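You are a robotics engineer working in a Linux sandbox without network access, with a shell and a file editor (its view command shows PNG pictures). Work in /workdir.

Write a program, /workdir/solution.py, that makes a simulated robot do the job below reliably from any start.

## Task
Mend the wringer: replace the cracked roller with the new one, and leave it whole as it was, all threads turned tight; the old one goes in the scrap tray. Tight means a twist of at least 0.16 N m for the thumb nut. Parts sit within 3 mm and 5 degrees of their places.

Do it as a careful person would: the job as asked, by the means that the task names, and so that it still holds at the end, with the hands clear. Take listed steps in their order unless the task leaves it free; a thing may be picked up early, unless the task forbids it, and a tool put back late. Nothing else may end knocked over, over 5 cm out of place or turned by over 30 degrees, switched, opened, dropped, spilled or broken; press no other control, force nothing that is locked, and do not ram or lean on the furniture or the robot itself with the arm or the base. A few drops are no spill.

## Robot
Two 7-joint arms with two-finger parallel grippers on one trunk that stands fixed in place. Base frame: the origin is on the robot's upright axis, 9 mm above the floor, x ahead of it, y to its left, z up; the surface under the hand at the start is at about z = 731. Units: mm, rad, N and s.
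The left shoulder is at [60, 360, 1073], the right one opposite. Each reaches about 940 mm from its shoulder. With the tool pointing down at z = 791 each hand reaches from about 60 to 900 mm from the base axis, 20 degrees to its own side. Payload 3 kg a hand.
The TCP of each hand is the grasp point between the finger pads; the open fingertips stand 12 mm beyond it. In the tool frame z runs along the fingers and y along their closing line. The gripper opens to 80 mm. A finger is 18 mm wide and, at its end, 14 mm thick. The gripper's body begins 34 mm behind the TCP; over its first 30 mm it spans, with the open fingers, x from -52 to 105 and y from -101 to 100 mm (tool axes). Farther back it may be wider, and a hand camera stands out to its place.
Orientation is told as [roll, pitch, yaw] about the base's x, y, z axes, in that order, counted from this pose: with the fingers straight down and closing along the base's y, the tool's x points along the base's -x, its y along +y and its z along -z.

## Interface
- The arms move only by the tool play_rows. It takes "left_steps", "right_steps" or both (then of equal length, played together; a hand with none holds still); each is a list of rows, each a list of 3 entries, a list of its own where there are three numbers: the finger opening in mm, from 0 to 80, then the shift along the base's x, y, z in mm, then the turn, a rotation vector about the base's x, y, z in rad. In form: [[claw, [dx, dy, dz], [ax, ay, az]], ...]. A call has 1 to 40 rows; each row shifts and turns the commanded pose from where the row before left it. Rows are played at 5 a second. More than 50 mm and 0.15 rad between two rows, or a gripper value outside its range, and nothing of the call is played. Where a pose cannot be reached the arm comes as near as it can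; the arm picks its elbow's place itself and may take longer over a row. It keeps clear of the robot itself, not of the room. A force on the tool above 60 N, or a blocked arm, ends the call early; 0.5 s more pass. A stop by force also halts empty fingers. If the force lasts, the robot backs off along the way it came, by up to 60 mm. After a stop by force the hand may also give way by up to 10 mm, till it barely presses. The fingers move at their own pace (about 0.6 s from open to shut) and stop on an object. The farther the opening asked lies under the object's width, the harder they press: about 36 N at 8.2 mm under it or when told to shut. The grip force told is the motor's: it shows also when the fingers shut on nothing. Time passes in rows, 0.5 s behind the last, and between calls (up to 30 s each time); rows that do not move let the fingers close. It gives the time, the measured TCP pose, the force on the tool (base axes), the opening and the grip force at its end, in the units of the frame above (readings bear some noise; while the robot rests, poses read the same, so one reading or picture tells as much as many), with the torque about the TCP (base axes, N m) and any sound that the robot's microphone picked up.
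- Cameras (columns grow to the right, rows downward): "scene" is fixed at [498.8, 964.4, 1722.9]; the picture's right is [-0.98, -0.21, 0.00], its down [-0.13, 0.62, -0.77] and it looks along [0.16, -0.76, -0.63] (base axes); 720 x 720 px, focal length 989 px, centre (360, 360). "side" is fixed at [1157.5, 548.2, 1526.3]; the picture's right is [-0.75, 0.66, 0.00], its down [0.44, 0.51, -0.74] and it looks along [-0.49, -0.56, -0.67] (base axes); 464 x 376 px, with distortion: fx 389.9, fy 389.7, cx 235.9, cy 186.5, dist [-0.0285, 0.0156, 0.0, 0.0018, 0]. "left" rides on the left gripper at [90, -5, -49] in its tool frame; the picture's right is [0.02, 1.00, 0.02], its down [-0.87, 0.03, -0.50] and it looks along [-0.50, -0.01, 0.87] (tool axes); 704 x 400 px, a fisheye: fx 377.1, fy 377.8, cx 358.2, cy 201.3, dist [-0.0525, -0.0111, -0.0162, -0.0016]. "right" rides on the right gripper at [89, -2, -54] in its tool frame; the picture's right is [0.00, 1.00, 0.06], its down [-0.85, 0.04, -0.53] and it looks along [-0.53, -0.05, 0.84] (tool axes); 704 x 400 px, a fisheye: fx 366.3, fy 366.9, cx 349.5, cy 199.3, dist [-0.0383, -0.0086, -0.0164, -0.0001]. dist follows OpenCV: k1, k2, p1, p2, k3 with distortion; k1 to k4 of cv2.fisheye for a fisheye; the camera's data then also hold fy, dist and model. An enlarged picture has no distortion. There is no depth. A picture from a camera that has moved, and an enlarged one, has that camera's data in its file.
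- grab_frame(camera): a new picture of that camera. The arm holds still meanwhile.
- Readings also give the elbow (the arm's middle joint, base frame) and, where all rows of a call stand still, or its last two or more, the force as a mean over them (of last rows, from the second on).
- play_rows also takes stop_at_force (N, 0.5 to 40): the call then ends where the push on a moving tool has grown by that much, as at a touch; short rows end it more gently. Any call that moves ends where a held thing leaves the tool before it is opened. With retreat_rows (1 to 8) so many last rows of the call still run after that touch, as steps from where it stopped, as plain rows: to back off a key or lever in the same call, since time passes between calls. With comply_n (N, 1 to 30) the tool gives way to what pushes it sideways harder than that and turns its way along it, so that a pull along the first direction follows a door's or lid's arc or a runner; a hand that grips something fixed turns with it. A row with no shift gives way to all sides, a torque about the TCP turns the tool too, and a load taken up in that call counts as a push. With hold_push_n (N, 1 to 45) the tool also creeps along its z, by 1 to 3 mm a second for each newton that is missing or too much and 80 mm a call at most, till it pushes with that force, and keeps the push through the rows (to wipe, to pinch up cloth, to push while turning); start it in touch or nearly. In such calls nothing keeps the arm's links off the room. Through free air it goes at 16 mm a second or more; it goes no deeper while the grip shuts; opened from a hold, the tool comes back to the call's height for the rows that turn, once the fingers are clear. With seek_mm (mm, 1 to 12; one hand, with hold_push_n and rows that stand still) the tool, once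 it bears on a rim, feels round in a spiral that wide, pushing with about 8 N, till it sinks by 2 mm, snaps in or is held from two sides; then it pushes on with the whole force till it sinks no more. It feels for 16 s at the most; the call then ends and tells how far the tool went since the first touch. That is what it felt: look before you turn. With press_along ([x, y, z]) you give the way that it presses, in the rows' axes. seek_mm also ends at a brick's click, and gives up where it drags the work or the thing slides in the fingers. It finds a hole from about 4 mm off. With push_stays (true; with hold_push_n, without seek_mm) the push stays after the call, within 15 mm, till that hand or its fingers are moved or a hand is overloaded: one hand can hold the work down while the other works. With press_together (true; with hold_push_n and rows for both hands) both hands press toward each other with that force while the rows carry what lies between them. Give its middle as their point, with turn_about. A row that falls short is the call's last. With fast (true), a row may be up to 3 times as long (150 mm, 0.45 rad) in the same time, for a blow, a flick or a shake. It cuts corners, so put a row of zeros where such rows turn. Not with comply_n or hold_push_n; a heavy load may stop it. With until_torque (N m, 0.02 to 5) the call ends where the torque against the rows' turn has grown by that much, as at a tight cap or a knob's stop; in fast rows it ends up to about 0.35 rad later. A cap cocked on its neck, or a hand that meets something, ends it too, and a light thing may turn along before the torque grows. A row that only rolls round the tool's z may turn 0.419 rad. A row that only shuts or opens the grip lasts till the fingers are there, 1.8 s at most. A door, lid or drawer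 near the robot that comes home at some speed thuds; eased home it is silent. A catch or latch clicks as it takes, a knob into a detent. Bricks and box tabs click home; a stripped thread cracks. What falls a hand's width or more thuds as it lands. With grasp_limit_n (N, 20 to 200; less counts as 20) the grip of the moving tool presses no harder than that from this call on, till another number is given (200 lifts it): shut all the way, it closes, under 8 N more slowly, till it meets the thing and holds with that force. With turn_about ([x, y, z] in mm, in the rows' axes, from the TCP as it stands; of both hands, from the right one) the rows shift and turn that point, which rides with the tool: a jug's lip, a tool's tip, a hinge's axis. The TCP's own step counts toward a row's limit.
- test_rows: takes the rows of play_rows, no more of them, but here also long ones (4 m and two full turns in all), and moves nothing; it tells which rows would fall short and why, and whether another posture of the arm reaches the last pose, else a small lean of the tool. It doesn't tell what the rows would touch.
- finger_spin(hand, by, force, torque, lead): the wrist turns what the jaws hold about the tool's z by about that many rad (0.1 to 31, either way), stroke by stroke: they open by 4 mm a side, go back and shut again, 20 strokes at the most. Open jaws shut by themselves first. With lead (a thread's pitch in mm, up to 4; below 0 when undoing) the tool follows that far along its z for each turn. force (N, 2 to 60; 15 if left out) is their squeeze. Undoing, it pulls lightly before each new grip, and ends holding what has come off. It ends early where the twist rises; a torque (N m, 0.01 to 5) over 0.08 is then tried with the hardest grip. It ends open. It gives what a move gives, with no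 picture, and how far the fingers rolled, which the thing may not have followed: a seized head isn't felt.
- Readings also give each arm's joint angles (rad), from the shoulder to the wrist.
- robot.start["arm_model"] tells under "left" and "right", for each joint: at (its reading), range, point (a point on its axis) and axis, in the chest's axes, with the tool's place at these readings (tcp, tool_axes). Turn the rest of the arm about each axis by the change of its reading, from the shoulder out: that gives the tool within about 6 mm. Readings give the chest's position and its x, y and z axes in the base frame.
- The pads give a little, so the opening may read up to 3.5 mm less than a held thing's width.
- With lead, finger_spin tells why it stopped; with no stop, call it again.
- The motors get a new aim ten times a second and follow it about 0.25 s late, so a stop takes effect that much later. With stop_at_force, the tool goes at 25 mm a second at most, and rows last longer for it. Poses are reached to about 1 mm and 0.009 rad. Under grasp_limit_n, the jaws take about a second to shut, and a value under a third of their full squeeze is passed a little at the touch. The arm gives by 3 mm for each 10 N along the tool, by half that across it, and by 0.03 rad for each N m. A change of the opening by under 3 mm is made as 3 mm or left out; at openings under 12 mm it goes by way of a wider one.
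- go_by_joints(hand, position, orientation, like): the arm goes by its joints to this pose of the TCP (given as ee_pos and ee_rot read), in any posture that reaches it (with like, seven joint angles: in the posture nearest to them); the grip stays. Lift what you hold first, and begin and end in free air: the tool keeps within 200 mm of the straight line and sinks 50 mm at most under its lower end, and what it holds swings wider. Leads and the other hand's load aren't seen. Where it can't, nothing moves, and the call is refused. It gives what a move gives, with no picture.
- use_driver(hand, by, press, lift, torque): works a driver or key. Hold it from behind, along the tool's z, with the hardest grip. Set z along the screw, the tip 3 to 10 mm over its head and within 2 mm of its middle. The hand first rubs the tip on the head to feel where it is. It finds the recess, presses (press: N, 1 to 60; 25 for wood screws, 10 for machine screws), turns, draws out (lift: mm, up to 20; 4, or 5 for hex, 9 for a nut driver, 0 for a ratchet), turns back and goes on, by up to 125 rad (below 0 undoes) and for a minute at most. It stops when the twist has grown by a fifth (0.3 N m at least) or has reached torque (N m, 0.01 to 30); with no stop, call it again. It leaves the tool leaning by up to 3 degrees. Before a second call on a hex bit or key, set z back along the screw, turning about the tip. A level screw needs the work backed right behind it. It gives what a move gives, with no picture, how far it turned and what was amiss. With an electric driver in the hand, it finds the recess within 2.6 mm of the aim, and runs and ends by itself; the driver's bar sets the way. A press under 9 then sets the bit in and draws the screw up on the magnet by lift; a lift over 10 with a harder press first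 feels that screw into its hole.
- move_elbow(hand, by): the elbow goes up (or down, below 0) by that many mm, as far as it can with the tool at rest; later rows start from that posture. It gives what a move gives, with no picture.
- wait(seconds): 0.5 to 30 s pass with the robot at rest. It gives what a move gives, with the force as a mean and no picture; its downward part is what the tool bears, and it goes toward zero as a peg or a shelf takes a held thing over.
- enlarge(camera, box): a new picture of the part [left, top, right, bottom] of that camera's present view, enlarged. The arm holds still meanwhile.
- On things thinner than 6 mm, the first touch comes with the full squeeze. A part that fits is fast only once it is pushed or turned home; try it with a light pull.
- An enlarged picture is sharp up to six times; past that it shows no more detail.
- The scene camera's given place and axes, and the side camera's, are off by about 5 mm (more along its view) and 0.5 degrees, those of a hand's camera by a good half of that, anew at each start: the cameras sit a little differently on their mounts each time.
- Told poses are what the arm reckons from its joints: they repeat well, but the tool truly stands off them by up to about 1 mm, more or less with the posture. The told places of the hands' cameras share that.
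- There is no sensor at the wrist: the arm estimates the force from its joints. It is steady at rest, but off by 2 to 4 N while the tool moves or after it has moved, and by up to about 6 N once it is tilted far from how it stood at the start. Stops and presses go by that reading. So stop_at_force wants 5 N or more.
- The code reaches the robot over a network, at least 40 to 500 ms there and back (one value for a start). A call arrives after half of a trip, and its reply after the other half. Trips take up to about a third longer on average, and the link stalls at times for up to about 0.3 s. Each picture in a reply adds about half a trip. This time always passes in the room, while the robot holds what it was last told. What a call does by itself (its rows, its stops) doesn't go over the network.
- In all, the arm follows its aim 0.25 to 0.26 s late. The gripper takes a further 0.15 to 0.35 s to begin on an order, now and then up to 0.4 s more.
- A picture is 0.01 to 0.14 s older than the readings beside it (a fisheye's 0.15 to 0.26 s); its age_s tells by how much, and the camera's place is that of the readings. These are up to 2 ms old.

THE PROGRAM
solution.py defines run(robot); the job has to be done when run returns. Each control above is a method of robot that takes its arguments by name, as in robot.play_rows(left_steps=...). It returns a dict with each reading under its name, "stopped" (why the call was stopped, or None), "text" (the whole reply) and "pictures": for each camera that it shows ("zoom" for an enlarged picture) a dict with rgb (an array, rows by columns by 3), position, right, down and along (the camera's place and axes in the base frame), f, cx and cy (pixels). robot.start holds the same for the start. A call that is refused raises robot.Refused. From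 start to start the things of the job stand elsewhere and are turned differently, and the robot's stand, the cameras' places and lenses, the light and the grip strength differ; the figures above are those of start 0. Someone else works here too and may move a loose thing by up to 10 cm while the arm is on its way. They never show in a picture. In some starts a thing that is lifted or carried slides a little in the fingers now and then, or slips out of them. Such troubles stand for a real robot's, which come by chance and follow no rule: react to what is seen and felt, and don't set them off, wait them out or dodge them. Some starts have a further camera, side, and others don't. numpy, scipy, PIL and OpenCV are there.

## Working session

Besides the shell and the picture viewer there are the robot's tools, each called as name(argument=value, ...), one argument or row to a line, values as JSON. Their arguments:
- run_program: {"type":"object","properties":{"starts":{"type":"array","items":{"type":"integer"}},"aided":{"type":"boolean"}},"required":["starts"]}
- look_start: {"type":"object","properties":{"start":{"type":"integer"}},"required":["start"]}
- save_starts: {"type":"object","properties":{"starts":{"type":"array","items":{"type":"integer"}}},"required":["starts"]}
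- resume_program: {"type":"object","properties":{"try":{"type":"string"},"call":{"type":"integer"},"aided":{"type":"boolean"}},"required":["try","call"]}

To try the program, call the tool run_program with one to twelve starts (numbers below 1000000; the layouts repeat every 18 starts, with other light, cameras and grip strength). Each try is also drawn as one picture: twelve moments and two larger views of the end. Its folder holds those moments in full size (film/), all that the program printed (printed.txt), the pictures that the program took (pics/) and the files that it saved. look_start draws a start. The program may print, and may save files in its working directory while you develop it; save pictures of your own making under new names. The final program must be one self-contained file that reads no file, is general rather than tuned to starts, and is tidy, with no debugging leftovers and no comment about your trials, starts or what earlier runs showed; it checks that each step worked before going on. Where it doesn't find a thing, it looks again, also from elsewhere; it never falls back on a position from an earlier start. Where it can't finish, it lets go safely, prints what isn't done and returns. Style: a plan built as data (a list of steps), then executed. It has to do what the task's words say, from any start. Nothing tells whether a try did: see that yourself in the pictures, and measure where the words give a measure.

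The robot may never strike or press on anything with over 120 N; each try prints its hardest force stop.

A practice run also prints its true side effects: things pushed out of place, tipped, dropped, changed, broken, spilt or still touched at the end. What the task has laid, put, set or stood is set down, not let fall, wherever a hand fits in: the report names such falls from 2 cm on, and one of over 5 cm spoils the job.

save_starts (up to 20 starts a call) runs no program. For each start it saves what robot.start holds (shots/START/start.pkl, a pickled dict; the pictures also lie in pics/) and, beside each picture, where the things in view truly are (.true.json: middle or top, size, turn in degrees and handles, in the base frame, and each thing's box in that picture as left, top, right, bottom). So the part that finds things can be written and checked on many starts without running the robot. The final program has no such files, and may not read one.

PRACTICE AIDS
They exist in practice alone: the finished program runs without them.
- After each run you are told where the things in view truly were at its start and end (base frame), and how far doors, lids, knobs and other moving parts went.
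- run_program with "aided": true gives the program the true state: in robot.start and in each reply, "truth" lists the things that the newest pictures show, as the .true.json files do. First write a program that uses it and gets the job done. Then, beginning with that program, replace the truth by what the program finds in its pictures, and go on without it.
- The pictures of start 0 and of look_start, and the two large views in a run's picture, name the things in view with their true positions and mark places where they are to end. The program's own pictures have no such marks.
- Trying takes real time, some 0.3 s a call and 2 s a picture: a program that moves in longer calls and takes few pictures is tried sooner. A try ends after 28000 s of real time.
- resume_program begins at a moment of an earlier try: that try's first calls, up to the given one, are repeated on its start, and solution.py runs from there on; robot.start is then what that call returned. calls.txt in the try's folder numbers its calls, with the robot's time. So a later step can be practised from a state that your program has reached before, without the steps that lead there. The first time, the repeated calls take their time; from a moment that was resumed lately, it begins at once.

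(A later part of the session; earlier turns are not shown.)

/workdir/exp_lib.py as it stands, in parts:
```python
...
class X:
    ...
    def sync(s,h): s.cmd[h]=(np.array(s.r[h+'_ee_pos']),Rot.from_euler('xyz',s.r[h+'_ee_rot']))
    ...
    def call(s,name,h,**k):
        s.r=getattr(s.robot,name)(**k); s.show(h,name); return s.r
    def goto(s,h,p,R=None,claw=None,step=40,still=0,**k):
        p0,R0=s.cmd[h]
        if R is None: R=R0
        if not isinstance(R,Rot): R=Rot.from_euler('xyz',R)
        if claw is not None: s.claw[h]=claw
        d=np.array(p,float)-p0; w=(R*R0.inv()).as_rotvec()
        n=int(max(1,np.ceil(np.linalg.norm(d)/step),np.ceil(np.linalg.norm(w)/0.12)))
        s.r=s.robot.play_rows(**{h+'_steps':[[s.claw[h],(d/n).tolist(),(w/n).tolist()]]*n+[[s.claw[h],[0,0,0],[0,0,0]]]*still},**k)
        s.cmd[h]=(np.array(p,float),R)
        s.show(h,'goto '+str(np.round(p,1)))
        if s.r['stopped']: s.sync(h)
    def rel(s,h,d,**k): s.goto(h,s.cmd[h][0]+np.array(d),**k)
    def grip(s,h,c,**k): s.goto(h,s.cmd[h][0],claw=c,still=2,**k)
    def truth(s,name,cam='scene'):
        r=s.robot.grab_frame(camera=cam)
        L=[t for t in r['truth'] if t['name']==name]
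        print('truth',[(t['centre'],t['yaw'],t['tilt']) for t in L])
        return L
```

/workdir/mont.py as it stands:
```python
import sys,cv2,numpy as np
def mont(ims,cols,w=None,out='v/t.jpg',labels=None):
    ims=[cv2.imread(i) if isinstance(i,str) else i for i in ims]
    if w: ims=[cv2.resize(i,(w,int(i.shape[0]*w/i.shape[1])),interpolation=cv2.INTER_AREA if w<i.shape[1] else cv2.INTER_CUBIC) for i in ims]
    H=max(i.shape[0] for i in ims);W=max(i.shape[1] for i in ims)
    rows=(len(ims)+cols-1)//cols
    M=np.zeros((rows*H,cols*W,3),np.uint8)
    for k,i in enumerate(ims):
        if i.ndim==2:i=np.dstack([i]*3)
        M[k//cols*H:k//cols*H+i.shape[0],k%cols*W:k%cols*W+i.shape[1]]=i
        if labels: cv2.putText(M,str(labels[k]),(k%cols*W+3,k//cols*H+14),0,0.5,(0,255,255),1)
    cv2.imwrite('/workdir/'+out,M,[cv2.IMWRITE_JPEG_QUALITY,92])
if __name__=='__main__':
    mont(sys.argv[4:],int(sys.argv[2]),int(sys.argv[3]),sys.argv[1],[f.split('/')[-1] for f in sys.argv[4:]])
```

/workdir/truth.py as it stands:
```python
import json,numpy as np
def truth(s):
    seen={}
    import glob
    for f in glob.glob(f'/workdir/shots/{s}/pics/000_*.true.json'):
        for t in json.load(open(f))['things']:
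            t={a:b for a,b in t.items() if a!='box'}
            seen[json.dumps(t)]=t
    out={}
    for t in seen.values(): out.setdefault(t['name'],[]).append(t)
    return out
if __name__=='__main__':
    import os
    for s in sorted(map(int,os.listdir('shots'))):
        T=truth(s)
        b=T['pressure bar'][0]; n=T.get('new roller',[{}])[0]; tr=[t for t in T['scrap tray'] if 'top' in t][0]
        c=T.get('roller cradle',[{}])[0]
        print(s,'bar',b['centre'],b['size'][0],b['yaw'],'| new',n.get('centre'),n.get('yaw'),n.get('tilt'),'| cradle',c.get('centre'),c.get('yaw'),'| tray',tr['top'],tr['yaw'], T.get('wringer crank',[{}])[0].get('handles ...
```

```bash
cd /workdir; cut -c1-400 runs/006_start0/printed.txt | sed 's/play_rows//; s/None \[\]//; s/, /,/g' | grep -v "w 3[78]"
```

```text
dict_keys(['stopped','text','time','left_ee_pos','left_ee_rot','left_contact_force','left_torque','left_grip_width','left_finger_force','left_joint angles','left_elbow','right_ee_pos','right_ee_rot','right_contact_force','right_torque','right_grip_width','right_finger_force','right_joint angles','right_elbow',"right joints allow a turn about the tool's z of",'chest position','
 t 103.9 [766.0,-283.3,922.5] [0.003,-0.005,-1.209] F [2.9,-1.1,0.8] T [-0.03,-0.07,-0.09] w 26.5 36.4 
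 t 110.4 [766.0,-283.0,921.3] [0.003,-0.004,-1.21] F [2.6,-0.5,0.7] T [0.03,-0.15,0.01] w 26.5 35.7 
 t 116.8 [765.7,-282.8,919.7] [0.004,-0.002,-1.206] F [3.6,-1.1,-1.0] T [0.06,-0.17,-0.05] w 26.7 36.2 
 t 123.1 [765.9,-283.1,919.2] [0.003,-0.005,-1.203] F [4.7,-1.2,-0.7] T [0.18,0.25,-0.12] w 26.7 35.8 
 t 129.9 [766.0,-283.2,918.6] [0.004,-0.003,-1.204] F [2.6,-0.8,1.2] T [-0.18,0.1,-0.04] w 26.5 35.7 
 t 136.4 [765.9,-283.2,916.7] [0.003,-0.003,-1.206] F [2.5,-3.8,-0.1] T [0.13,-0.09,-0.16] w 26.7 35.5 
 t 143.2 [765.9,-283.3,915.7] [0.003,-0.005,-1.206] F [3.0,-2.8,-0.9] T [0.16,-0.18,-0.03] w 26.7 36.8 
 t 149.9 [766.6,-282.5,915.6] [0.002,-0.002,-0.36] F [7.6,-0.6,-1.3] T [0.01,0.23,0.26] w 26.7 36.1 
 t 154.8 [764.4,-282.0,915.7] [0.0,0.003,2.993] F [-0.5,-0.9,1.2] T [0.13,-0.07,0.01] w 27.2 35.8 
 t 155.6 [764.2,-281.7,915.7] [0.0,0.001,2.846] F [-1.6,-2.2,2.3] T [0.13,-0.02,0.02] w 26.9 35.7 
 t 156.5 [763.4,-281.1,915.8] [0.0,0.002,2.714] F [-4.7,0.0,2.7] T [0.13,0.01,0.67] w 26.7 36.1 
 t 157.3 [763.9,-281.0,915.7] [0.0,0.0,2.552] F [-1.1,1.3,3.3] T [0.0,-0.03,0.36] w 27.3 35.9 
truth [([795.0,1.0,910.0],-96.0,0),([765.0,-282.0,910.0],-36.0,0)]
 t 158.4 [763.9,-280.7,915.4] [0.0,0.0,2.4] F [-2.0,1.3,2.3] T [0.06,-0.16,0.29] w 27.2 36.0 
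 t 159.2 [764.4,-280.9,915.8] [0.0,0.0,2.25] F [-0.2,1.4,3.4] T [0.05,-0.09,0.28] w 26.7 36.3 
 t 160.1 [764.4,-280.4,915.8] [0.0,0.0,2.103] F [0.4,1.8,2.3] T [-0.02,-0.18,0.47] w 27.2 35.8 
truth [([795.0,1.0,910.0],-96.0,0),([765.0,-282.0,910.0],-36.0,0)]
 t 161.1 [764.8,-280.4,915.8] [0.0,-0.001,1.948] F [-0.4,2.5,2.8] T [0.05,-0.23,0.2] w 27.3 35.3 
 t 161.9 [765.0,-280.2,915.5] [-0.003,-0.002,1.792] F [2.5,3.7,2.5] T [0.05,-0.22,-0.04] w 26.9 36.0 
 t 162.9 [765.3,-280.9,915.7] [-0.002,-0.002,1.656] F [1.8,1.9,0.9] T [0.08,-0.27,0.38] w 26.7 35.9 
truth [([795.0,1.0,910.0],-96.0,0),([765.0,-282.0,910.0],-36.0,0)]
 t 163.9 [765.5,-281.3,915.6] [-0.002,-0.003,1.501] F [1.3,1.8,1.3] T [0.09,-0.29,0.19] w 27.3 35.3 
 t 164.7 [766.0,-280.2,915.5] [0.0,-0.002,1.351] F [3.0,3.8,1.8] T [0.07,-0.15,0.14] w 27.2 35.6 
 t 165.7 [766.1,-280.7,915.5] [0.0,-0.003,1.199] F [4.8,3.1,0.9] T [0.25,-0.29,0.34] w 26.7 35.5 
truth [([795.0,1.0,910.0],-96.0,0),([765.0,-282.0,910.0],-36.0,0)]
 t 166.7 [765.9,-281.1,915.5] [0.0,-0.002,1.054] F [5.5,1.4,1.4] T [0.09,-0.13,0.4] w 27.2 36.1 
 t 167.5 [765.5,-282.2,915.4] [0.0,-0.005,0.897] F [1.9,0.1,2.6] T [0.13,-0.08,0.14] w 27.3 35.6 
 t 168.3 [765.3,-282.3,915.4] [0.0,-0.001,0.742] F [2.9,0.6,1.4] T [0.09,0.0,-0.03] w 26.9 36.3 
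truth [([795.0,1.0,910.0],-96.0,0),([765.0,-282.0,910.0],-36.0,0)]
 t 169.4 [764.7,-282.7,915.5] [0.0,-0.002,0.604] F [-0.6,-2.0,1.9] T [0.19,-0.01,0.55] w 26.9 36.2 
 t 170.3 [764.6,-282.6,915.5] [0.0,-0.003,0.45] F [-0.5,-2.5,2.8] T [0.27,-0.08,0.21] w 27.3 36.2 
 t 171.1 [764.4,-282.5,915.5] [0.002,0.0,0.293] F [0.7,-1.4,2.6] T [0.15,-0.1,0.0] w 27.2 36.0 
truth [([795.0,1.0,910.0],-96.0,0),([765.0,-282.0,910.0],-36.0,0)]
 t 172.1 [764.1,-282.4,915.5] [0.002,-0.001,0.15] F [-0.5,-0.7,2.5] T [0.06,-0.06,0.28] w 26.7 36.0 
 t 172.9 [764.1,-282.1,915.5] [0.002,0.0,0.005] F [-2.2,-0.1,2.7] T [-0.02,0.0,0.36] w 27.2 36.1 
 t 173.8 [764.3,-281.9,915.6] [0.002,0.0,-0.15] F [-0.3,-1.5,2.3] T [0.15,-0.07,0.27] w 27.3 36.7 
truth [([795.0,1.0,910.0],-96.0,0),([765.0,-282.0,910.0],-36.0,0)]
 t 174.8 [763.9,-281.6,915.6] [0.0,0.0,-0.307] F [-4.1,-1.4,2.2] T [0.16,-0.04,0.02] w 26.9 35.7 
 t 175.6 [764.4,-281.5,915.6] [0.0,0.0,-0.442] F [-1.0,-0.3,3.4] T [0.2,-0.04,0.52] w 26.9 35.8 
 t 176.5 [763.8,-281.0,915.6] [0.0,0.0,-0.597] F [-1.3,0.9,2.7] T [0.26,-0.07,0.35] w 27.3 35.9 
truth [([795.0,1.0,910.0],-96.0,0),([765.0,-282.0,910.0],-36.0,0)]
truth [([795.0,1.0,910.0],-96.0,0),([765.0,-282.0,910.0],-36.0,0)]
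```

View /workdir/v/a.jpg

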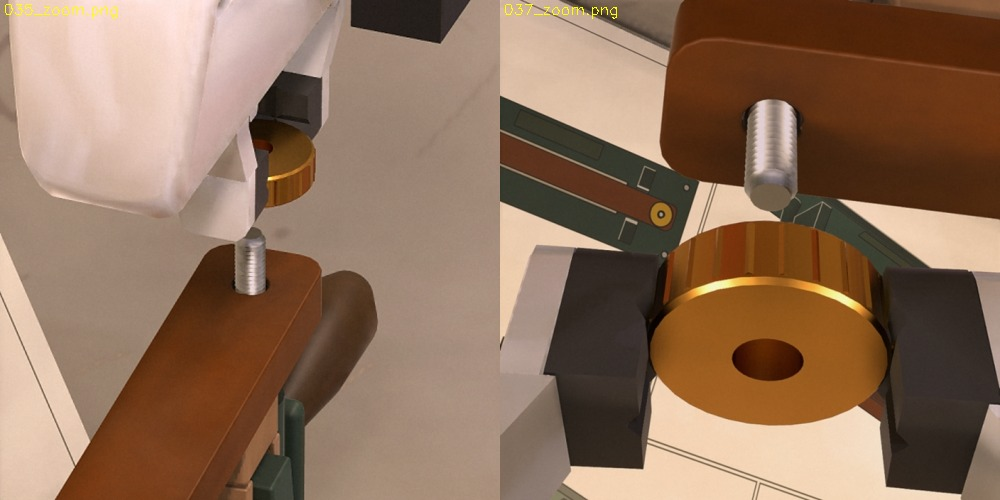

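```bash
cd /workdir
cat exp_lib.py > solution.py; cat >> solution.py <<'E'
def F(yaw,pitch=0,roll=0): return Rot.from_euler('z',yaw)*Rot.from_euler('x',roll)*Rot.from_euler('y',-pitch)
def run(robot):
    x=X(robot); Z=[0,0,0]; up=np.array([0,0,1.])
    N={'right':np.array([765.3,-282.2,916.3]),'left':np.array([795.2,0.9,916.3])}
    C=(N['left']+N['right'])/2; u=(N['left']-N['right']); u/=np.linalg.norm(u); wy=np.arctan2(u[1],u[0])
    def zoom(h,P,half):
        p0=robot.start['pictures'][h]; R0=Rot.from_euler('xyz',robot.start[h+'_ee_rot']); R=Rot.from_euler('xyz',x.r[h+'_ee_rot'])
        Q=(R0*R.inv()).apply(P-np.array(x.r[h+'_ee_pos']))+robot.start[h+'_ee_pos']-p0['position']
        c=np.array([Q@p0['right'],Q@p0['down'],Q@p0['along']]); r=np.hypot(*c[:2]); th=np.arctan2(r,c[2]); th*=1+p0['dist'][0]*th*th
        uv=c[:2]/r*th*p0['f']+[p0['cx'],p0['cy']]; s=max(55,half/np.linalg.norm(c)*p0['f'])
        box(h,[int(uv[0]-s),int(uv[1]-s),int(uv[0]+s),int(uv[1]+s)])
    def box(h,b):
        try:
            r=robot.enlarge(camera=h,box=b); z=r['pictures']['zoom']; print('zoom',h,b,z['rgb'].shape,z['f'],z['cx'],z['cy'],r[h+'_ee_pos'],r[h+'_ee_rot'])
            log.append((h,r))
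        except robot.Refused as e: print('refused',b,e)
    log=[]
    box('right',[270,300,450,480]); box('right',[200,360,500,400]); box('right',[0,0,704,400]); box('right',[200,0,500,40])
    for h,sg in(('right',1),('left',-1)):
        S=np.array([60,-360*sg,0]); v=N[h]-S; az=np.arctan2(v[1],v[0]); rad=np.array([np.cos(az),np.sin(az),0]); back=max(0,np.hypot(*v[:2])-765)
        for yaw,hh in((-1.6,50),(0,30),(0,150),(1.6,50),(2.6,110)):
            x.goto(h,N[h]-back*rad+hh*up,F(az+sg*yaw)); zoom(h,N[h],25)
        x.goto(h,C-sg*u*100+[-40,0,110],F(0)); box(h,[0,0,704,400])
        lean=0.35 if h=='left' else 0; phi=1.05 if h=='left' else 2.0; mid=az+(0 if lean else sg*0.5); n=7 if lean else 10
        x.goto(h,N[h]+40*up,F(az,lean),claw=0); x.goto(h,N[h]+22*up); x.goto(h,N[h]+8*up,step=1.5,stop_at_force=6); x.goto(h,N[h]+30*up)
        x.goto(h,N[h]+30*up,F(mid-phi,lean),claw=40); x.goto(h,N[h]+(4 if lean else 2)*up,step=8)
        dz=1.17*2*phi/6.283
        for i in range(30):
            r=x.call('play_rows',h,**{h+'_steps':[[0,Z,Z]]+[[0,[0,0,dz/n],[0,0,2*phi/n]]]*n},fast=bool(lean))
            if (i+1)*2*phi>5.4*6.283:
                z=r[h+'_ee_pos'][2]; r=x.call('play_rows',h,**{h+'_steps':[[0,[0,0,4],Z]]})
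                if r[h+'_ee_pos'][2]-z>2: break
                x.call('play_rows',h,**{h+'_steps':[[0,[0,0,-4],Z]]})
            x.call('play_rows',h,**{h+'_steps':[[38,Z,Z]]+[[38,Z,[0,0,-2*phi/n]]]*n},fast=bool(lean))
        x.sync(h); x.rel(h,25*up,step=6); x.goto(h,x.cmd[h][0],F(az,lean)); box(h,[250,200,450,400])
        P=np.array([610,-190,731+12.2+2.]) if h=='right' else np.array([640,250,731+12.2+4.])
        x.goto(h,[P[0],P[1],950],F(0,lean)); x.goto(h,P+10*up); x.goto(h,P-5*up,step=1.5,stop_at_force=6); x.grip(h,45); x.rel(h,50*up); zoom(h,P,30)
        x.goto(h,[P[0],P[1],1000]); x.goto(h,[520,-400*sg,1050],F(0),claw=80)
        pickle.dump(log,open('log.pkl','wb'))
E
```

```text
(no output)
```

run_program(
  starts=[0],
  aided=true,
)

```text
start 0: the program crashed; ended at 0 s after 2 calls; force stops 0; side effects: none; picture: runs/007_start0/film.png
truly, at the start (base frame, mm): new roller middle [792.0, 205.0, 749.0], turned -101.0 degrees; bearing block middle [792.0, -29.0, 867.0], turned -96.0 degrees; bearing block middle [769.0, -252.0, 867.0], turned -96.0 degrees; pressure bar middle [780.0, -141.0, 897.0], turned -96.0 degrees; thumb nut middle [795.0, 1.0, 910.0], turned -96.0 degrees; thumb nut middle [765.0, -282.0, 910.0], turned -96.0 degrees; cracked roller middle [780.0, -141.0, 839.0], turned -96.0 degrees; scrap tray top [601.0, -423.0, 735.0], turned -106.0 degrees; scrap tray middle [601.0, -423.0, 745.0], turned -106.0 degrees; wringer crank middle [779.0, -158.0, 805.0], turned to -0.0 degrees (shut 0.0, open 360.0)
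truly, at the end (base frame, mm): new roller middle [792.0, 205.0, 749.0], turned -101.0 degrees; bearing block middle [792.0, -29.0, 867.0], turned -96.0 degrees; bearing block middle [769.0, -252.0, 867.0], turned -96.0 degrees; pressure bar middle [780.0, -141.0, 897.0], turned -96.0 degrees; thumb nut middle [795.0, 1.0, 910.0], turned -96.0 degrees; thumb nut middle [765.0, -282.0, 910.0], turned -96.0 degrees; cracked roller middle [780.0, -141.0, 839.0], turned -96.0 degrees; scrap tray top [601.0, -423.0, 735.0], turned -106.0 degrees; scrap tray middle [601.0, -423.0, 745.0], turned -106.0 degrees; wringer crank middle [779.0, -158.0, 805.0], turned to -0.0 degrees (shut 0.0, open 360.0)
truly, parts that move: wringer crank turns from 0 (shut) to 360 (open) degrees: -0 at the start, -0 to -0 on the way, -0 at the end
refused [270, 300, 450, 480] 480 is not a number from 0 to 400
Traceback (most recent call last):
  File "solution.py", line 50, in run
    box('right',[270,300,450,480]); box('right',[200,360,500,400]); box('right',[0,0,704,400]); box('right',[200,0,500,40])
                                    ~~~^^^^^^^^^^^^^^^^^^^^^^^^^^^
  File "solution.py", line 46, in box
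    r=robot.enlarge(camera=h,box=b); z=r['pictures']['zoom']; print('zoom',h,b,z['rgb'].shape,z['f'],z['cx'],z['cy'],r[h+'_ee_pos'],r[h+'_ee_rot'])
                                                                                                                     ~^^^^^^^^^^^^^
KeyError: 'right_ee_pos'
```

```bash
cd /workdir; cut -c1-300 runs/007_start0/printed.txt | sed 's/play_rows//; s/None \[\]//; s/, /,/g' | grep -v "w 3[78]" | grep -v "w 79.9" | awk 'NR<8 || !/^zoom/'
```

```text
refused [270,300,450,480] 480 is not a number from 0 to 400
Traceback (most recent call last):
  File "solution.py",line 50,in run
    box('right',[270,300,450,480]); box('right',[200,360,500,400]); box('right',[0,0,704,400]); box('right',[200,0,500,40])
                                    ~~~^^^^^^^^^^^^^^^^^^^^^^^^^^^
  File "solution.py",line 46,in box
    r=robot.enlarge(camera=h,box=b); z=r['pictures']['zoom']; print('zoom',h,b,z['rgb'].shape,z['f'],z['cx'],z['cy'],r[h+'_ee_pos'],r[h+'_ee_rot'])
                                                                                                                     ~^^^^^^^^^^^^^
KeyError: 'right_ee_pos'
```

```bash
cd /workdir; python3 - <<'E'
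s=open('solution.py').read()
s=s.replace("r[h+'_ee_pos'],r[h+'_ee_rot'])\n            log.append((h,r))","list(r)[:6],r['text'][:80].replace(chr(10),'|'))\n            log.append((h,r,x.r))")
s=s.replace("r=robot.enlarge(camera=h,box=b)","r=robot.enlarge(camera=h,box=np.clip(b,0,[704,400,704,400]).tolist())").replace("box('right',[270,300,450,480]); ","")
open('solution.py','w').write(s)
E
```

```text
(no output)
```

run_program(
  starts=[0],
  aided=true,
)

```text
start 0: the program ran to its end; ended at 287 s after 133 calls; force stops 0; side effects: none; picture: runs/008_start0/film.png
truly, at the start (base frame, mm): new roller middle [792.0, 205.0, 749.0], turned -101.0 degrees; bearing block middle [792.0, -29.0, 867.0], turned -96.0 degrees; bearing block middle [769.0, -252.0, 867.0], turned -96.0 degrees; pressure bar middle [780.0, -141.0, 897.0], turned -96.0 degrees; thumb nut middle [795.0, 1.0, 910.0], turned -96.0 degrees; thumb nut middle [765.0, -282.0, 910.0], turned -96.0 degrees; cracked roller middle [780.0, -141.0, 839.0], turned -96.0 degrees; scrap tray top [601.0, -423.0, 735.0], turned -106.0 degrees; scrap tray middle [601.0, -423.0, 745.0], turned -106.0 degrees; wringer crank middle [779.0, -158.0, 805.0], turned to -0.0 degrees (shut 0.0, open 360.0)
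truly, at the end (base frame, mm): new roller middle [792.0, 205.0, 749.0], turned -101.0 degrees; bearing block middle [792.0, -29.0, 867.0], turned -96.0 degrees; bearing block middle [769.0, -252.0, 867.0], turned -96.0 degrees; pressure bar middle [780.0, -141.0, 897.0], turned -96.0 degrees; thumb nut middle [795.0, 1.0, 918.0], turned 141.0 degrees; thumb nut middle [765.0, -282.0, 918.0], turned -91.0 degrees; cracked roller middle [780.0, -141.0, 839.0], turned -96.0 degrees; scrap tray top [601.0, -423.0, 735.0], turned -106.0 degrees; scrap tray middle [601.0, -423.0, 745.0], turned -106.0 degrees; wringer crank middle [779.0, -158.0, 805.0], turned to -0.0 degrees (shut 0.0, open 360.0)
truly, parts that move: wringer crank turns from 0 (shut) to 360 (open) degrees: -0 at the start, -0 to -0 on the way, -0 at the end
 T [0.04, 0.01, 0.11] w 26.2 36.1 None []
play_rows t 262.8 [795.6, 1.2, 933.1] [0.003, -0.351, 0.595] F [-2.6, 2.5, 0.0] T [0.07, 0.08, 0.11] w 26.2 35.8 None []
play_rows t 266.0 [795.1, 1.1, 933.3] [-0.003, -0.354, -1.508] F [-0.3, -1.5, -1.1] T [0.14, -0.09, -0.27] w 38.2 0.1 None []
play_rows t 268.4 [795.0, 0.6, 934.7] [0.0, -0.351, 0.593] F [0.3, 1.4, -0.7] T [0.03, -0.15, -0.32] w 26.2 35.7 None []
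play_rows t 270.0 [794.9, 1.3, 938.4] [0.0, -0.351, 0.593] F [0.4, -0.3, 0.3] T [0.12, -0.02, -0.13] w 26.2 35.7 None []
goto [794.9   1.3 963.4] t 271.6 [794.9, 1.4, 962.8] [0.0, -0.349, 0.594] F [-0.9, -1.6, 0.0] T [0.12, -0.12, -0.05] w 40.2 0.0 None []
goto [794.9   1.3 963.4] t 274.0 [794.8, 0.7, 963.5] [0.002, -0.352, -0.456] F [-0.8, -1.1, 0.9] T [0.22, -0.04, -0.13] w 40.2 0.1 None []
zoom left [250, 200, 450, 400] (704, 704, 3) 1134.5 382.5 3.9 ['stopped', 'text', '3.01 times; it has an f, cx and cy of its own', 'truth', 'pictures'] 3.01 times; it has an f, cx and cy of its own
goto [640. 250. 950.] t 276.5 [639.6, 249.6, 950.0] [-0.002, -0.354, -0.006] F [-0.3, -0.8, -0.7] T [-0.23, -0.39, 0.04] w 40.2 0.0 None []
goto [640.  250.  757.2] t 278.1 [640.3, 250.3, 756.6] [0.002, -0.351, -0.007] F [-1.0, -0.4, 0.6] T [-0.15, -0.11, -0.04] w 40.2 0.0 None []
goto [640.  250.  742.2] t 280.9 [639.8, 250.1, 745.7] [0.0, -0.353, -0.002] F [-0.7, -1.3, 0.1] T [0.11, -0.04, -0.03] w 40.2 0.0 stopped in row 10 (left hand): the force on the tool changed by as much as was asked; the commanded pose now lies on the row's line, as far along as the tool got ["stopped in row 10 (left hand): the force on the tool changed by as much as was asked; the commanded pose now lies on the row's line, as far along as the tool got"]
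goto [639.8 250.1 745.7] t 282.5 [639.8, 250.1, 745.7] [0.0, -0.353, -0.002] F [-0.6, -1.5, 0.0] T [0.11, -0.04, -0.03] w 45.2 0.1 None []
goto [639.8 250.1 795.7] t 283.6 [639.4, 250.1, 795.0] [0.0, -0.353, -0.002] F [-1.8, -0.9, -0.5] T [-0.03, -0.22, -0.06] w 45.2 0.2 None []
zoom left [276, 164, 465, 353] (704, 704, 3) 1277.0 303.4 133.3 ['stopped', 'text', '3.39 times; it has an f, cx and cy of its own', 'truth', 'pictures'] 3.39 times; it has an f, cx and cy of its own
goto [ 640.  250. 1000.] t 285.6 [639.8, 250.0, 999.7] [0.0, -0.353, -0.002] F [-0.5, -0.6, -0.8] T [0.04, -0.18, -0.15] w 45.2 0.1 None []
goto [ 520  400 1050] t 287.3 [519.6, 399.0, 1049.5] [0.0, 0.002, -0.004] F [0.0, -1.4, -0.4] T [0.22, 0.01, -0.14] w 79.9 0.0 None []
```

```bash
cd /workdir; cut -c1-300 runs/008_start0/printed.txt | sed 's/play_rows//; s/None \[\]//; s/, /,/g' | grep -v "w 3[78]" | grep -v "w 79.9" | awk 'NR<6 || !/^zoom/'
```

```text
zoom right [200,360,500,400] (704,704,3) 698.8 350.5 -48.5 ['stopped','text','1.91 times; it has an f,cx and cy of its own','truth','pictures'] 1.91 times; it has an f,cx and cy of its own
zoom right [0,0,704,400] (704,704,3) 164.1 351.9 351.9 ['stopped','text','0.45 times; it has an f,cx and cy of its own','truth','pictures'] 0.45 times; it has an f,cx and cy of its own
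zoom right [200,0,500,40] (704,704,3) 700.0 350.5 749.2 ['stopped','text','1.91 times; it has an f,cx and cy of its own','truth','pictures'] 1.91 times; it has an f,cx and cy of its own
zoom right [305,182,437,315] (704,704,3) 1836.6 235.3 88.5 ['stopped','text','5.01 times; it has an f,cx and cy of its own','truth','pictures'] 5.01 times; it has an f,cx and cy of its own
zoom right [299,212,447,360] (704,704,3) 1555.5 238.3 -54.3 ['stopped','text','4.25 times; it has an f,cx and cy of its own','truth','pictures'] 4.25 times; it has an f,cx and cy of its own
goto [ 765.3 -282.2  956.3] t 22.2 [767.0,-282.4,959.0] [0.004,0.002,0.112] F [-0.5,0.5,-0.4] T [-0.08,-0.19,-0.28] w 0.0 25.5 
goto [ 765.3 -282.2  938.3] t 23.1 [767.5,-282.7,940.0] [0.002,0.002,0.11] F [0.4,-0.1,-1.5] T [-0.02,0.03,-0.01] w 0.0 25.7 
goto [ 765.3 -282.2  924.3] t 25.9 [767.1,-282.6,930.5] [0.002,0.002,0.11] F [0.8,-1.8,-0.4] T [0.1,0.04,0.15] w 0.0 25.4 stopped in row 10 (right hand): the force on the tool changed by as much as was asked; the commanded pose now lies on the row's line,as far along as the tool got ["stopp
goto [ 765.3 -282.2  946.3] t 26.9 [765.1,-282.4,946.7] [0.002,0.002,0.11] F [-0.7,0.5,-0.2] T [-0.12,0.06,-0.16] w 0.0 26.0 
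goto [ 765.3 -282.2  946.3] t 30.1 [765.1,-282.9,946.6] [0.0,0.0,-1.393] F [0.6,-0.8,0.8] T [0.07,-0.11,-0.03] w 40.0 0.0 
goto [ 765.3 -282.2  918.3] t 31.5 [765.2,-282.6,918.2] [0.0,0.0,-1.388] F [-1.6,0.6,0.1] T [-0.13,-0.16,-0.08] w 40.0 0.0 
 t 34.7 [765.1,-282.0,918.8] [0.0,-0.002,2.618] F [-1.4,2.9,-0.7] T [0.12,-0.18,0.09] w 26.5 35.9 
 t 41.3 [765.5,-282.0,920.0] [0.0,0.002,2.611] F [-0.6,-0.5,-0.2] T [0.1,0.01,-0.2] w 27.2 35.9 
 t 47.8 [765.6,-282.2,920.9] [-0.002,0.002,2.615] F [0.3,-0.7,0.2] T [0.13,0.12,-0.06] w 26.7 36.5 
 t 54.0 [765.1,-281.9,921.3] [0.0,0.0,2.616] F [0.0,0.7,-0.6] T [0.12,-0.23,-0.19] w 26.6 36.2 
 t 60.5 [765.6,-281.9,922.9] [-0.003,0.002,2.613] F [-0.4,-0.6,-0.4] T [0.07,-0.16,-0.16] w 27.2 35.6 
 t 67.0 [765.0,-281.9,924.1] [-0.005,-0.001,2.613] F [-1.8,2.7,-0.2] T [-0.04,-0.15,-0.13] w 26.7 35.7 
 t 73.7 [765.6,-282.1,924.4] [0.0,0.0,2.614] F [0.2,0.3,-2.4] T [0.01,0.01,-0.24] w 26.6 36.2 
 t 80.1 [765.4,-282.0,925.8] [0.0,-0.002,2.613] F [-1.2,0.4,-0.8] T [0.01,-0.17,-0.19] w 27.2 35.9 
 t 87.0 [765.7,-282.2,926.9] [0.002,0.0,2.615] F [1.5,0.3,-1.6] T [0.0,-0.04,-0.19] w 26.6 36.1 
 t 87.8 [765.7,-282.1,926.9] [0.003,0.0,2.615] F [1.9,0.1,-9.3] T [0.06,-0.16,-0.16] w 26.7 36.4 
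 t 88.7 [765.7,-282.1,926.9] [0.005,0.0,2.615] F [-0.8,-0.3,-2.7] T [0.04,-0.05,-0.16] w 26.7 36.4 
 t 95.2 [765.1,-281.9,927.5] [0.002,-0.002,2.614] F [-0.9,2.3,-3.5] T [0.05,-0.23,-0.06] w 26.6 35.9 
 t 96.0 [765.1,-281.9,927.6] [0.002,-0.004,2.613] F [0.8,2.6,-8.9] T [0.04,-0.26,-0.08] w 26.6 35.6 
 t 96.8 [765.1,-281.9,927.5] [0.003,-0.002,2.613] F [-1.0,2.0,-3.6] T [0.03,-0.19,-0.09] w 26.6 36.2 
 t 103.7 [765.5,-282.6,929.0] [-0.003,0.0,2.613] F [-0.1,0.7,-2.0] T [0.05,-0.18,-0.03] w 27.2 35.6 
 t 104.6 [765.2,-282.7,933.0] [-0.002,0.0,2.611] F [0.1,0.8,-1.2] T [0.03,-0.17,-0.19] w 27.2 36.2 
goto [ 765.2 -282.7  958. ] t 106.2 [765.3,-282.0,957.9] [-0.002,0.0,2.611] F [-0.1,-0.6,-1.2] T [0.15,-0.18,-0.1] w 40.0 0.0 
goto [ 765.2 -282.7  958. ] t 111.0 [765.2,-282.0,958.1] [0.0,-0.002,0.112] F [0.5,-0.1,-0.7] T [-0.03,-0.07,-0.13] w 40.0 0.1 
goto [ 610. -190.  950.] t 113.0 [610.2,-190.1,949.8] [0.003,-0.002,0.003] F [-0.2,-0.8,-0.7] T [0.09,-0.08,-0.06] w 40.0 0.0 
goto [ 610.  -190.   755.2] t 114.6 [610.0,-190.1,754.6] [0.004,0.002,0.004] F [-2.0,-0.4,-0.8] T [0.15,-0.34,-0.12] w 40.0 0.0 
goto [ 610.  -190.   740.2] t 117.3 [609.9,-189.8,743.6] [0.002,0.0,0.004] F [-1.3,0.3,0.1] T [0.04,-0.3,0.02] w 40.0 0.1 stopped in row 10 (right hand): the force on the tool changed by as much as was asked; the commanded pose now lies on the row's line,as far along as the tool got ["stopp
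goto [ 609.9 -189.8  743.6] t 118.8 [609.8,-189.7,743.6] [0.004,0.0,0.004] F [-1.3,0.4,-0.3] T [0.03,-0.3,0.01] w 45.1 0.1 
goto [ 609.9 -189.8  793.6] t 119.8 [610.2,-189.9,792.6] [0.004,0.0,0.004] F [-1.1,0.1,-1.6] T [-0.16,-0.15,0.0] w 45.1 0.0 
goto [ 610. -190. 1000.] t 121.8 [610.0,-190.8,1000.2] [0.004,0.0,0.004] F [-0.8,0.8,-1.5] T [-0.01,-0.07,-0.17] w 45.1 0.0 
goto [7.952e+02 9.000e-01 9.563e+02] t 145.6 [791.3,13.3,958.4] [0.183,-0.3,-1.012] F [-0.5,-0.4,-0.1] T [-0.08,-0.09,-0.17] w 0.0 25.9 
goto [7.952e+02 9.000e-01 9.383e+02] t 146.5 [791.8,12.7,939.9] [0.183,-0.3,-1.011] F [-0.4,-1.1,-0.4] T [-0.1,-0.16,-0.08] w 0.0 26.8 
goto [7.952e+02 9.000e-01 9.243e+02] t 149.2 [792.2,13.0,931.2] [0.183,-0.302,-1.01] F [-0.7,-0.6,-1.0] T [0.18,-0.27,-0.14] w 0.0 26.8 stopped in row 10 (left hand): the force on the tool changed by as much as was asked; the commanded pose now lies on the row's line,as far along as the too
goto [7.952e+02 9.000e-01 9.463e+02] t 150.0 [795.4,1.3,945.2] [0.183,-0.302,-1.01] F [-1.0,0.1,-1.6] T [-0.16,-0.26,-0.12] w 0.0 26.6 
goto [7.952e+02 9.000e-01 9.463e+02] t 151.7 [794.6,1.1,945.9] [0.002,-0.349,-1.51] F [0.2,-0.3,-0.7] T [-0.25,-0.07,-0.16] w 40.0 0.1 
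goto [7.952e+02 9.000e-01 9.203e+02] t 153.2 [794.5,0.1,920.0] [0.002,-0.349,-1.508] F [0.9,-1.8,-0.9] T [0.06,0.07,-0.1] w 40.0 0.0 
 t 155.8 [794.8,0.6,920.4] [-0.002,-0.353,0.597] F [1.2,-3.9,0.3] T [0.23,0.07,0.08] w 26.5 36.1 
 t 161.2 [794.4,0.4,921.2] [-0.003,-0.354,0.597] F [-0.3,-2.8,0.6] T [-0.08,-0.22,-0.13] w 26.5 35.6 
 t 167.0 [795.4,1.0,922.4] [-0.002,-0.355,0.597] F [1.2,-0.2,-0.1] T [0.24,-0.39,0.0] w 26.6 36.0 
 t 172.2 [795.3,1.1,923.1] [-0.003,-0.356,0.597] F [0.1,0.4,0.5] T [-0.17,-0.18,-0.25] w 26.5 35.6 
 t 178.1 [795.2,0.8,923.5] [0.0,-0.351,0.593] F [-3.2,0.2,1.0] T [-0.04,-0.34,-0.1] w 26.5 36.2 
 t 184.1 [795.1,0.9,923.9] [-0.002,-0.356,0.597] F [0.6,-1.1,0.1] T [0.06,-0.19,-0.11] w 26.5 35.9 
 t 189.8 [794.5,0.4,924.5] [0.002,-0.354,0.597] F [1.5,-2.4,1.4] T [0.01,0.05,-0.17] w 26.5 36.4 
 t 194.8 [794.6,0.3,925.6] [-0.002,-0.351,0.6] F [0.0,-3.5,0.0] T [0.14,-0.05,-0.17] w 26.5 36.5 
 t 200.9 [795.1,0.6,925.4] [0.0,-0.352,0.591] F [-1.0,-1.4,-1.9] T [0.07,-0.21,-0.17] w 26.5 36.1 
 t 206.4 [794.9,0.6,927.4] [-0.001,-0.351,0.598] F [0.0,-3.2,0.4] T [0.02,-0.13,-0.06] w 26.3 36.1 
 t 212.1 [794.7,0.4,928.7] [-0.002,-0.351,0.595] F [-1.6,-3.1,0.5] T [0.09,-0.1,-0.13] w 26.3 35.5 
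 t 218.9 [795.1,0.4,929.1] [-0.002,-0.354,0.592] F [-4.9,1.1,1.6] T [0.14,-0.19,-0.11] w 26.3 36.3 
 t 224.7 [794.8,0.5,929.3] [0.0,-0.354,0.597] F [-2.4,-3.1,-0.2] T [-0.04,-0.03,0.01] w 26.3 35.9 
 t 230.3 [795.5,0.8,929.3] [-0.002,-0.354,0.597] F [1.5,-0.7,0.8] T [0.25,-0.23,-0.14] w 26.5 35.8 
 t 235.6 [795.7,1.2,930.4] [0.001,-0.356,0.599] F [1.2,1.1,0.4] T [0.11,-0.09,-0.06] w 26.3 35.4 
 t 240.6 [795.5,1.1,930.9] [-0.002,-0.354,0.599] F [1.1,-1.1,-0.3] T [0.23,-0.26,-0.1] w 26.3 36.0 
 t 246.4 [795.1,0.6,931.3] [0.0,-0.351,0.59] F [-1.2,-0.2,-0.1] T [0.25,-0.26,-0.05] w 26.5 35.6 
 t 247.2 [795.1,0.6,931.4] [0.002,-0.351,0.59] F [-0.2,-2.5,-8.8] T [0.26,-0.29,-0.04] w 26.5 35.8 
 t 248.1 [795.1,0.6,931.3] [0.002,-0.351,0.59] F [-2.4,-2.0,-5.3] T [0.3,-0.19,-0.06] w 26.5 36.2 
 t 253.5 [794.5,0.3,933.3] [0.003,-0.354,0.592] F [-3.9,-0.5,0.2] T [0.02,-0.15,-0.07] w 26.2 36.3 
 t 254.3 [794.5,0.3,933.4] [0.004,-0.354,0.59] F [-3.8,-1.2,-5.8] T [0.01,-0.24,-0.08] w 26.2 35.8 
 t 255.2 [794.5,0.4,933.4] [0.002,-0.354,0.59] F [-3.3,-2.2,0.2] T [0.04,-0.19,-0.08] w 26.2 36.5 
 t 261.2 [795.6,1.2,933.1] [0.0,-0.351,0.595] F [3.1,-0.3,-0.1] T [0.07,0.01,0.11] w 26.2 35.9 
 t 262.0 [795.6,1.2,933.1] [0.002,-0.351,0.595] F [-0.7,1.0,-6.0] T [0.04,0.01,0.11] w 26.2 36.1 
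 t 262.8 [795.6,1.2,933.1] [0.003,-0.351,0.595] F [-2.6,2.5,0.0] T [0.07,0.08,0.11] w 26.2 35.8 
 t 268.4 [795.0,0.6,934.7] [0.0,-0.351,0.593] F [0.3,1.4,-0.7] T [0.03,-0.15,-0.32] w 26.2 35.7 
 t 270.0 [794.9,1.3,938.4] [0.0,-0.351,0.593] F [0.4,-0.3,0.3] T [0.12,-0.02,-0.13] w 26.2 35.7 
goto [794.9   1.3 963.4] t 271.6 [794.9,1.4,962.8] [0.0,-0.349,0.594] F [-0.9,-1.6,0.0] T [0.12,-0.12,-0.05] w 40.2 0.0 
goto [794.9   1.3 963.4] t 274.0 [794.8,0.7,963.5] [0.002,-0.352,-0.456] F [-0.8,-1.1,0.9] T [0.22,-0.04,-0.13] w 40.2 0.1 
goto [640. 250. 950.] t 276.5 [639.6,249.6,950.0] [-0.002,-0.354,-0.006] F [-0.3,-0.8,-0.7] T [-0.23,-0.39,0.04] w 40.2 0.0 
goto [640.  250.  757.2] t 278.1 [640.3,250.3,756.6] [0.002,-0.351,-0.007] F [-1.0,-0.4,0.6] T [-0.15,-0.11,-0.04] w 40.2 0.0 
goto [640.  250.  742.2] t 280.9 [639.8,250.1,745.7] [0.0,-0.353,-0.002] F [-0.7,-1.3,0.1] T [0.11,-0.04,-0.03] w 40.2 0.0 stopped in row 10 (left hand): the force on the tool changed by as much as was asked; the commanded pose now lies on the row's line,as far along as the tool got ["stopp
goto [639.8 250.1 745.7] t 282.5 [639.8,250.1,745.7] [0.0,-0.353,-0.002] F [-0.6,-1.5,0.0] T [0.11,-0.04,-0.03] w 45.2 0.1 
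goto [639.8 250.1 795.7] t 283.6 [639.4,250.1,795.0] [0.0,-0.353,-0.002] F [-1.8,-0.9,-0.5] T [-0.03,-0.22,-0.06] w 45.2 0.2 
goto [ 640.  250. 1000.] t 285.6 [639.8,250.0,999.7] [0.0,-0.353,-0.002] F [-0.5,-0.6,-0.8] T [0.04,-0.18,-0.15] w 45.2 0.1 
```

```bash
cd /workdir; cut -c1-330 runs/008_start0/printed.txt | sed 's/play_rows//; s/None \[\]//; s/, /,/g; s/F \[.*w 79/w 79/' | grep "w 79.9"
cat exp_lib.py > solution.py; cat > exp2.py <<'E'
def F(yaw,pitch=0,roll=0): return Rot.from_euler('z',yaw)*Rot.from_euler('x',roll)*Rot.from_euler('y',-pitch)
def run(robot):
    x=X(robot); Z=[0,0,0]; up=np.array([0,0,1.])
    N={'right':np.array([765.3,-282.2,916.3]),'left':np.array([795.0,0.8,916.3])}
    C=(N['left']+N['right'])/2; u=(N['left']-N['right']); u/=np.linalg.norm(u); wy=np.arctan2(u[1],u[0]); n=np.cross(u,up)
    def W(a,b,z): return np.r_[(C+a*u+b*n)[:2],z]
    log=[]
    def box(h,b,tag=''):
        r=robot.enlarge(camera=h,box=b); log.append((tag,h,r,x.r)); pickle.dump(log,open('log.pkl','wb'))
    WIDE=[120,100,580,300]
    def rest(h): x.goto(h,np.r_[x.cmd[h][0][:2],max(980,x.cmd[h][0][2])]); x.goto(h,[520,-400 if h=='right' else 400,1050],F(0),claw=80); x.sync(h)
    def put(h,P,R,z=960):
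        x.goto(h,[P[0],P[1],z],R); x.sync(h); x.goto(h,P+6*up,R); x.goto(h,P-5*up,step=1.5,stop_at_force=6); x.grip(h,48); x.rel(h,50*up); box(h,WIDE,'put')
    for h,sg in(('right',1),('left',-1)):
        lean=0.35 if h=='left' else 0
        x.goto(h,N[h]+50*up,F(-0.4 if lean else 0,lean),claw=45); x.sync(h); x.goto(h,N[h]+(10 if lean else 8)*up,step=10); x.grip(h,0); x.rel(h,30*up,step=6)
        box(h,[270,340,450,400],'nut held')
        put(h,np.array([600,-200,745.]) if h=='right' else np.array([640,250,747.]),F(0,lean)); rest(h)
    h='right'
    x.goto(h,W(-67,0,960),F(wy),claw=50); x.sync(h); box(h,WIDE,'bar'); x.goto(h,W(-67,0,899),F(wy),step=10,stop_at_force=8); x.grip(h,0); box(h,WIDE,'bar gripped')
    box('scene',[270,150,430,310]);box('side',[110,70,210,170])
    x.rel(h,45*up,step=6,stop_at_force=10); box(h,WIDE,'bar held')
    put(h,np.array([735,-620,740.]),F(1.5)); x.goto(h,[735,-620,970])
    x.goto(h,W(-112,0,940),F(wy),claw=45); box(h,WIDE,'block'); box(h,[270,150,450,330],'block')
    x.goto(h,W(-112,0,891),step=10,stop_at_force=8); x.goto(h,W(-112,0,884),step=1.5,stop_at_force=6); x.rel(h,2*up);x.grip(h,0);box('side',[110,70,210,170]); x.rel(h,70*up,step=6,stop_at_force=10); box(h,[230,300,470,400],'block held'); box('scene',[310,180,410,280]);box('side',[120,90,190,160])
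    put(h,np.array([665,-190,777.]),F(wy)); x.rel(h,150*up)
    x.goto(h,W(112,0,940),F(wy,0.35),claw=45); x.sync(h); box(h,WIDE,'block')
    x.goto(h,W(112,0,893),F(wy,0.35),step=10,stop_at_force=8); x.grip(h,0); x.rel(h,55*up,step=6,stop_at_force=10); box(h,[230,300,470,400],'block held')
    put(h,np.array([620,0,779.]),F(wy,0.35)); x.rel(h,150*up)
    x.goto(h,W(-112,0,930),F(wy),claw=55); x.sync(h); box(h,[270,130,450,310],'seat')
    x.goto(h,W(-30,0,930)); box(h,[250,0,450,60],'seat top')
    x.goto(h,W(-100,0,940),F(wy-1.57)); box(h,[250,130,430,310],'seat')
    x.goto(h,W(0,0,930),F(wy,-0.14)); x.sync(h); box(h,WIDE,'old'); x.goto(h,W(0,0,841),F(wy,-0.14),step=10,stop_at_force=8); x.grip(h,0); box(h,[180,0,520,20],'roller gripped');box('side',[110,70,210,170]);box('scene',[270,180,430,340])
    x.rel(h,65*up,step=6,stop_at_force=15); box(h,[180,0,520,20],'roller held'); x.rel(h,50*up)
    put(h,np.array([601,-423,756.]),F(np.radians(74),-0.14)); x.rel(h,160*up)
    x.goto(h,W(-112,0,930),F(wy),claw=55); x.sync(h); box(h,[270,130,450,310],'empty')
    x.goto(h,W(-30,0,930)); box(h,[250,0,450,60],'empty top')
    x.goto(h,W(40,0,930),F(wy,0.4)); box(h,[250,200,450,400],'empty far')
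    rest(h); h='left'
    x.goto(h,[792,205,850],F(np.radians(-101))); box(h,WIDE,'new'); box(h,[270,0,450,20],'new end'); rest(h)
E
cat exp2.py >> solution.py
```

```text
goto [ 765.3 -282.2  966.3] t 3.8 [766.1,-282.1,967.3] [-0.005,0.004,-1.492] w 79.9 0.0 
goto [ 765.3 -282.2  946.3] t 7.5 [765.6,-282.7,947.1] [-0.004,0.0,0.112] w 79.9 0.0 
goto [ 765.3 -282.2 1066.3] t 9.0 [765.7,-282.4,1066.9] [-0.004,0.0,0.11] w 79.9 0.1 
goto [ 765.3 -282.2  966.3] t 12.7 [765.5,-282.4,968.0] [0.0,0.003,1.714] w 79.9 0.1 
goto [ 765.3 -282.2 1026.3] t 15.3 [765.8,-282.6,1028.4] [0.0,0.0,2.713] w 79.9 0.0 
goto [ 729.7 -240.1 1026.3] t 20.7 [731.4,-240.8,1028.9] [0.002,-0.002,0.0] w 79.9 0.0 
goto [ 520 -400 1050] t 124.4 [520.9,-398.6,1049.2] [-0.004,0.002,-0.002] w 79.9 0.0 
goto [747.4  24.3 966.3] t 127.1 [746.4,23.5,966.9] [-0.002,-0.002,1.148] w 79.9 0.1 
goto [747.4  24.3 946.3] t 130.7 [747.1,23.8,947.3] [0.002,0.0,-0.455] w 79.9 0.0 
goto [ 747.4   24.3 1066.3] t 132.1 [746.7,23.7,1066.9] [0.002,-0.002,-0.452] w 79.9 0.0 
goto [747.4  24.3 966.3] t 135.7 [747.4,24.3,967.5] [0.002,-0.002,-2.058] w 79.9 0.0 
goto [ 747.4   24.3 1026.3] t 138.3 [747.2,24.2,1028.5] [0.002,0.003,-3.056] w 79.9 0.0 
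goto [ 750.8  -41.2 1026.3] t 143.6 [747.7,-28.8,1027.8] [0.0,-0.005,-0.529] w 79.9 0.0 None ['left hand out of reach,approached as far as the arm can: row 22 (row 22: the arm is stretched; short by 3.0 mm and 0.052 rad)']
goto [ 520  400 1050] t 287.3 [519.6,399.0,1049.5] [0.0,0.002,-0.004] w 79.9 0.0 
```

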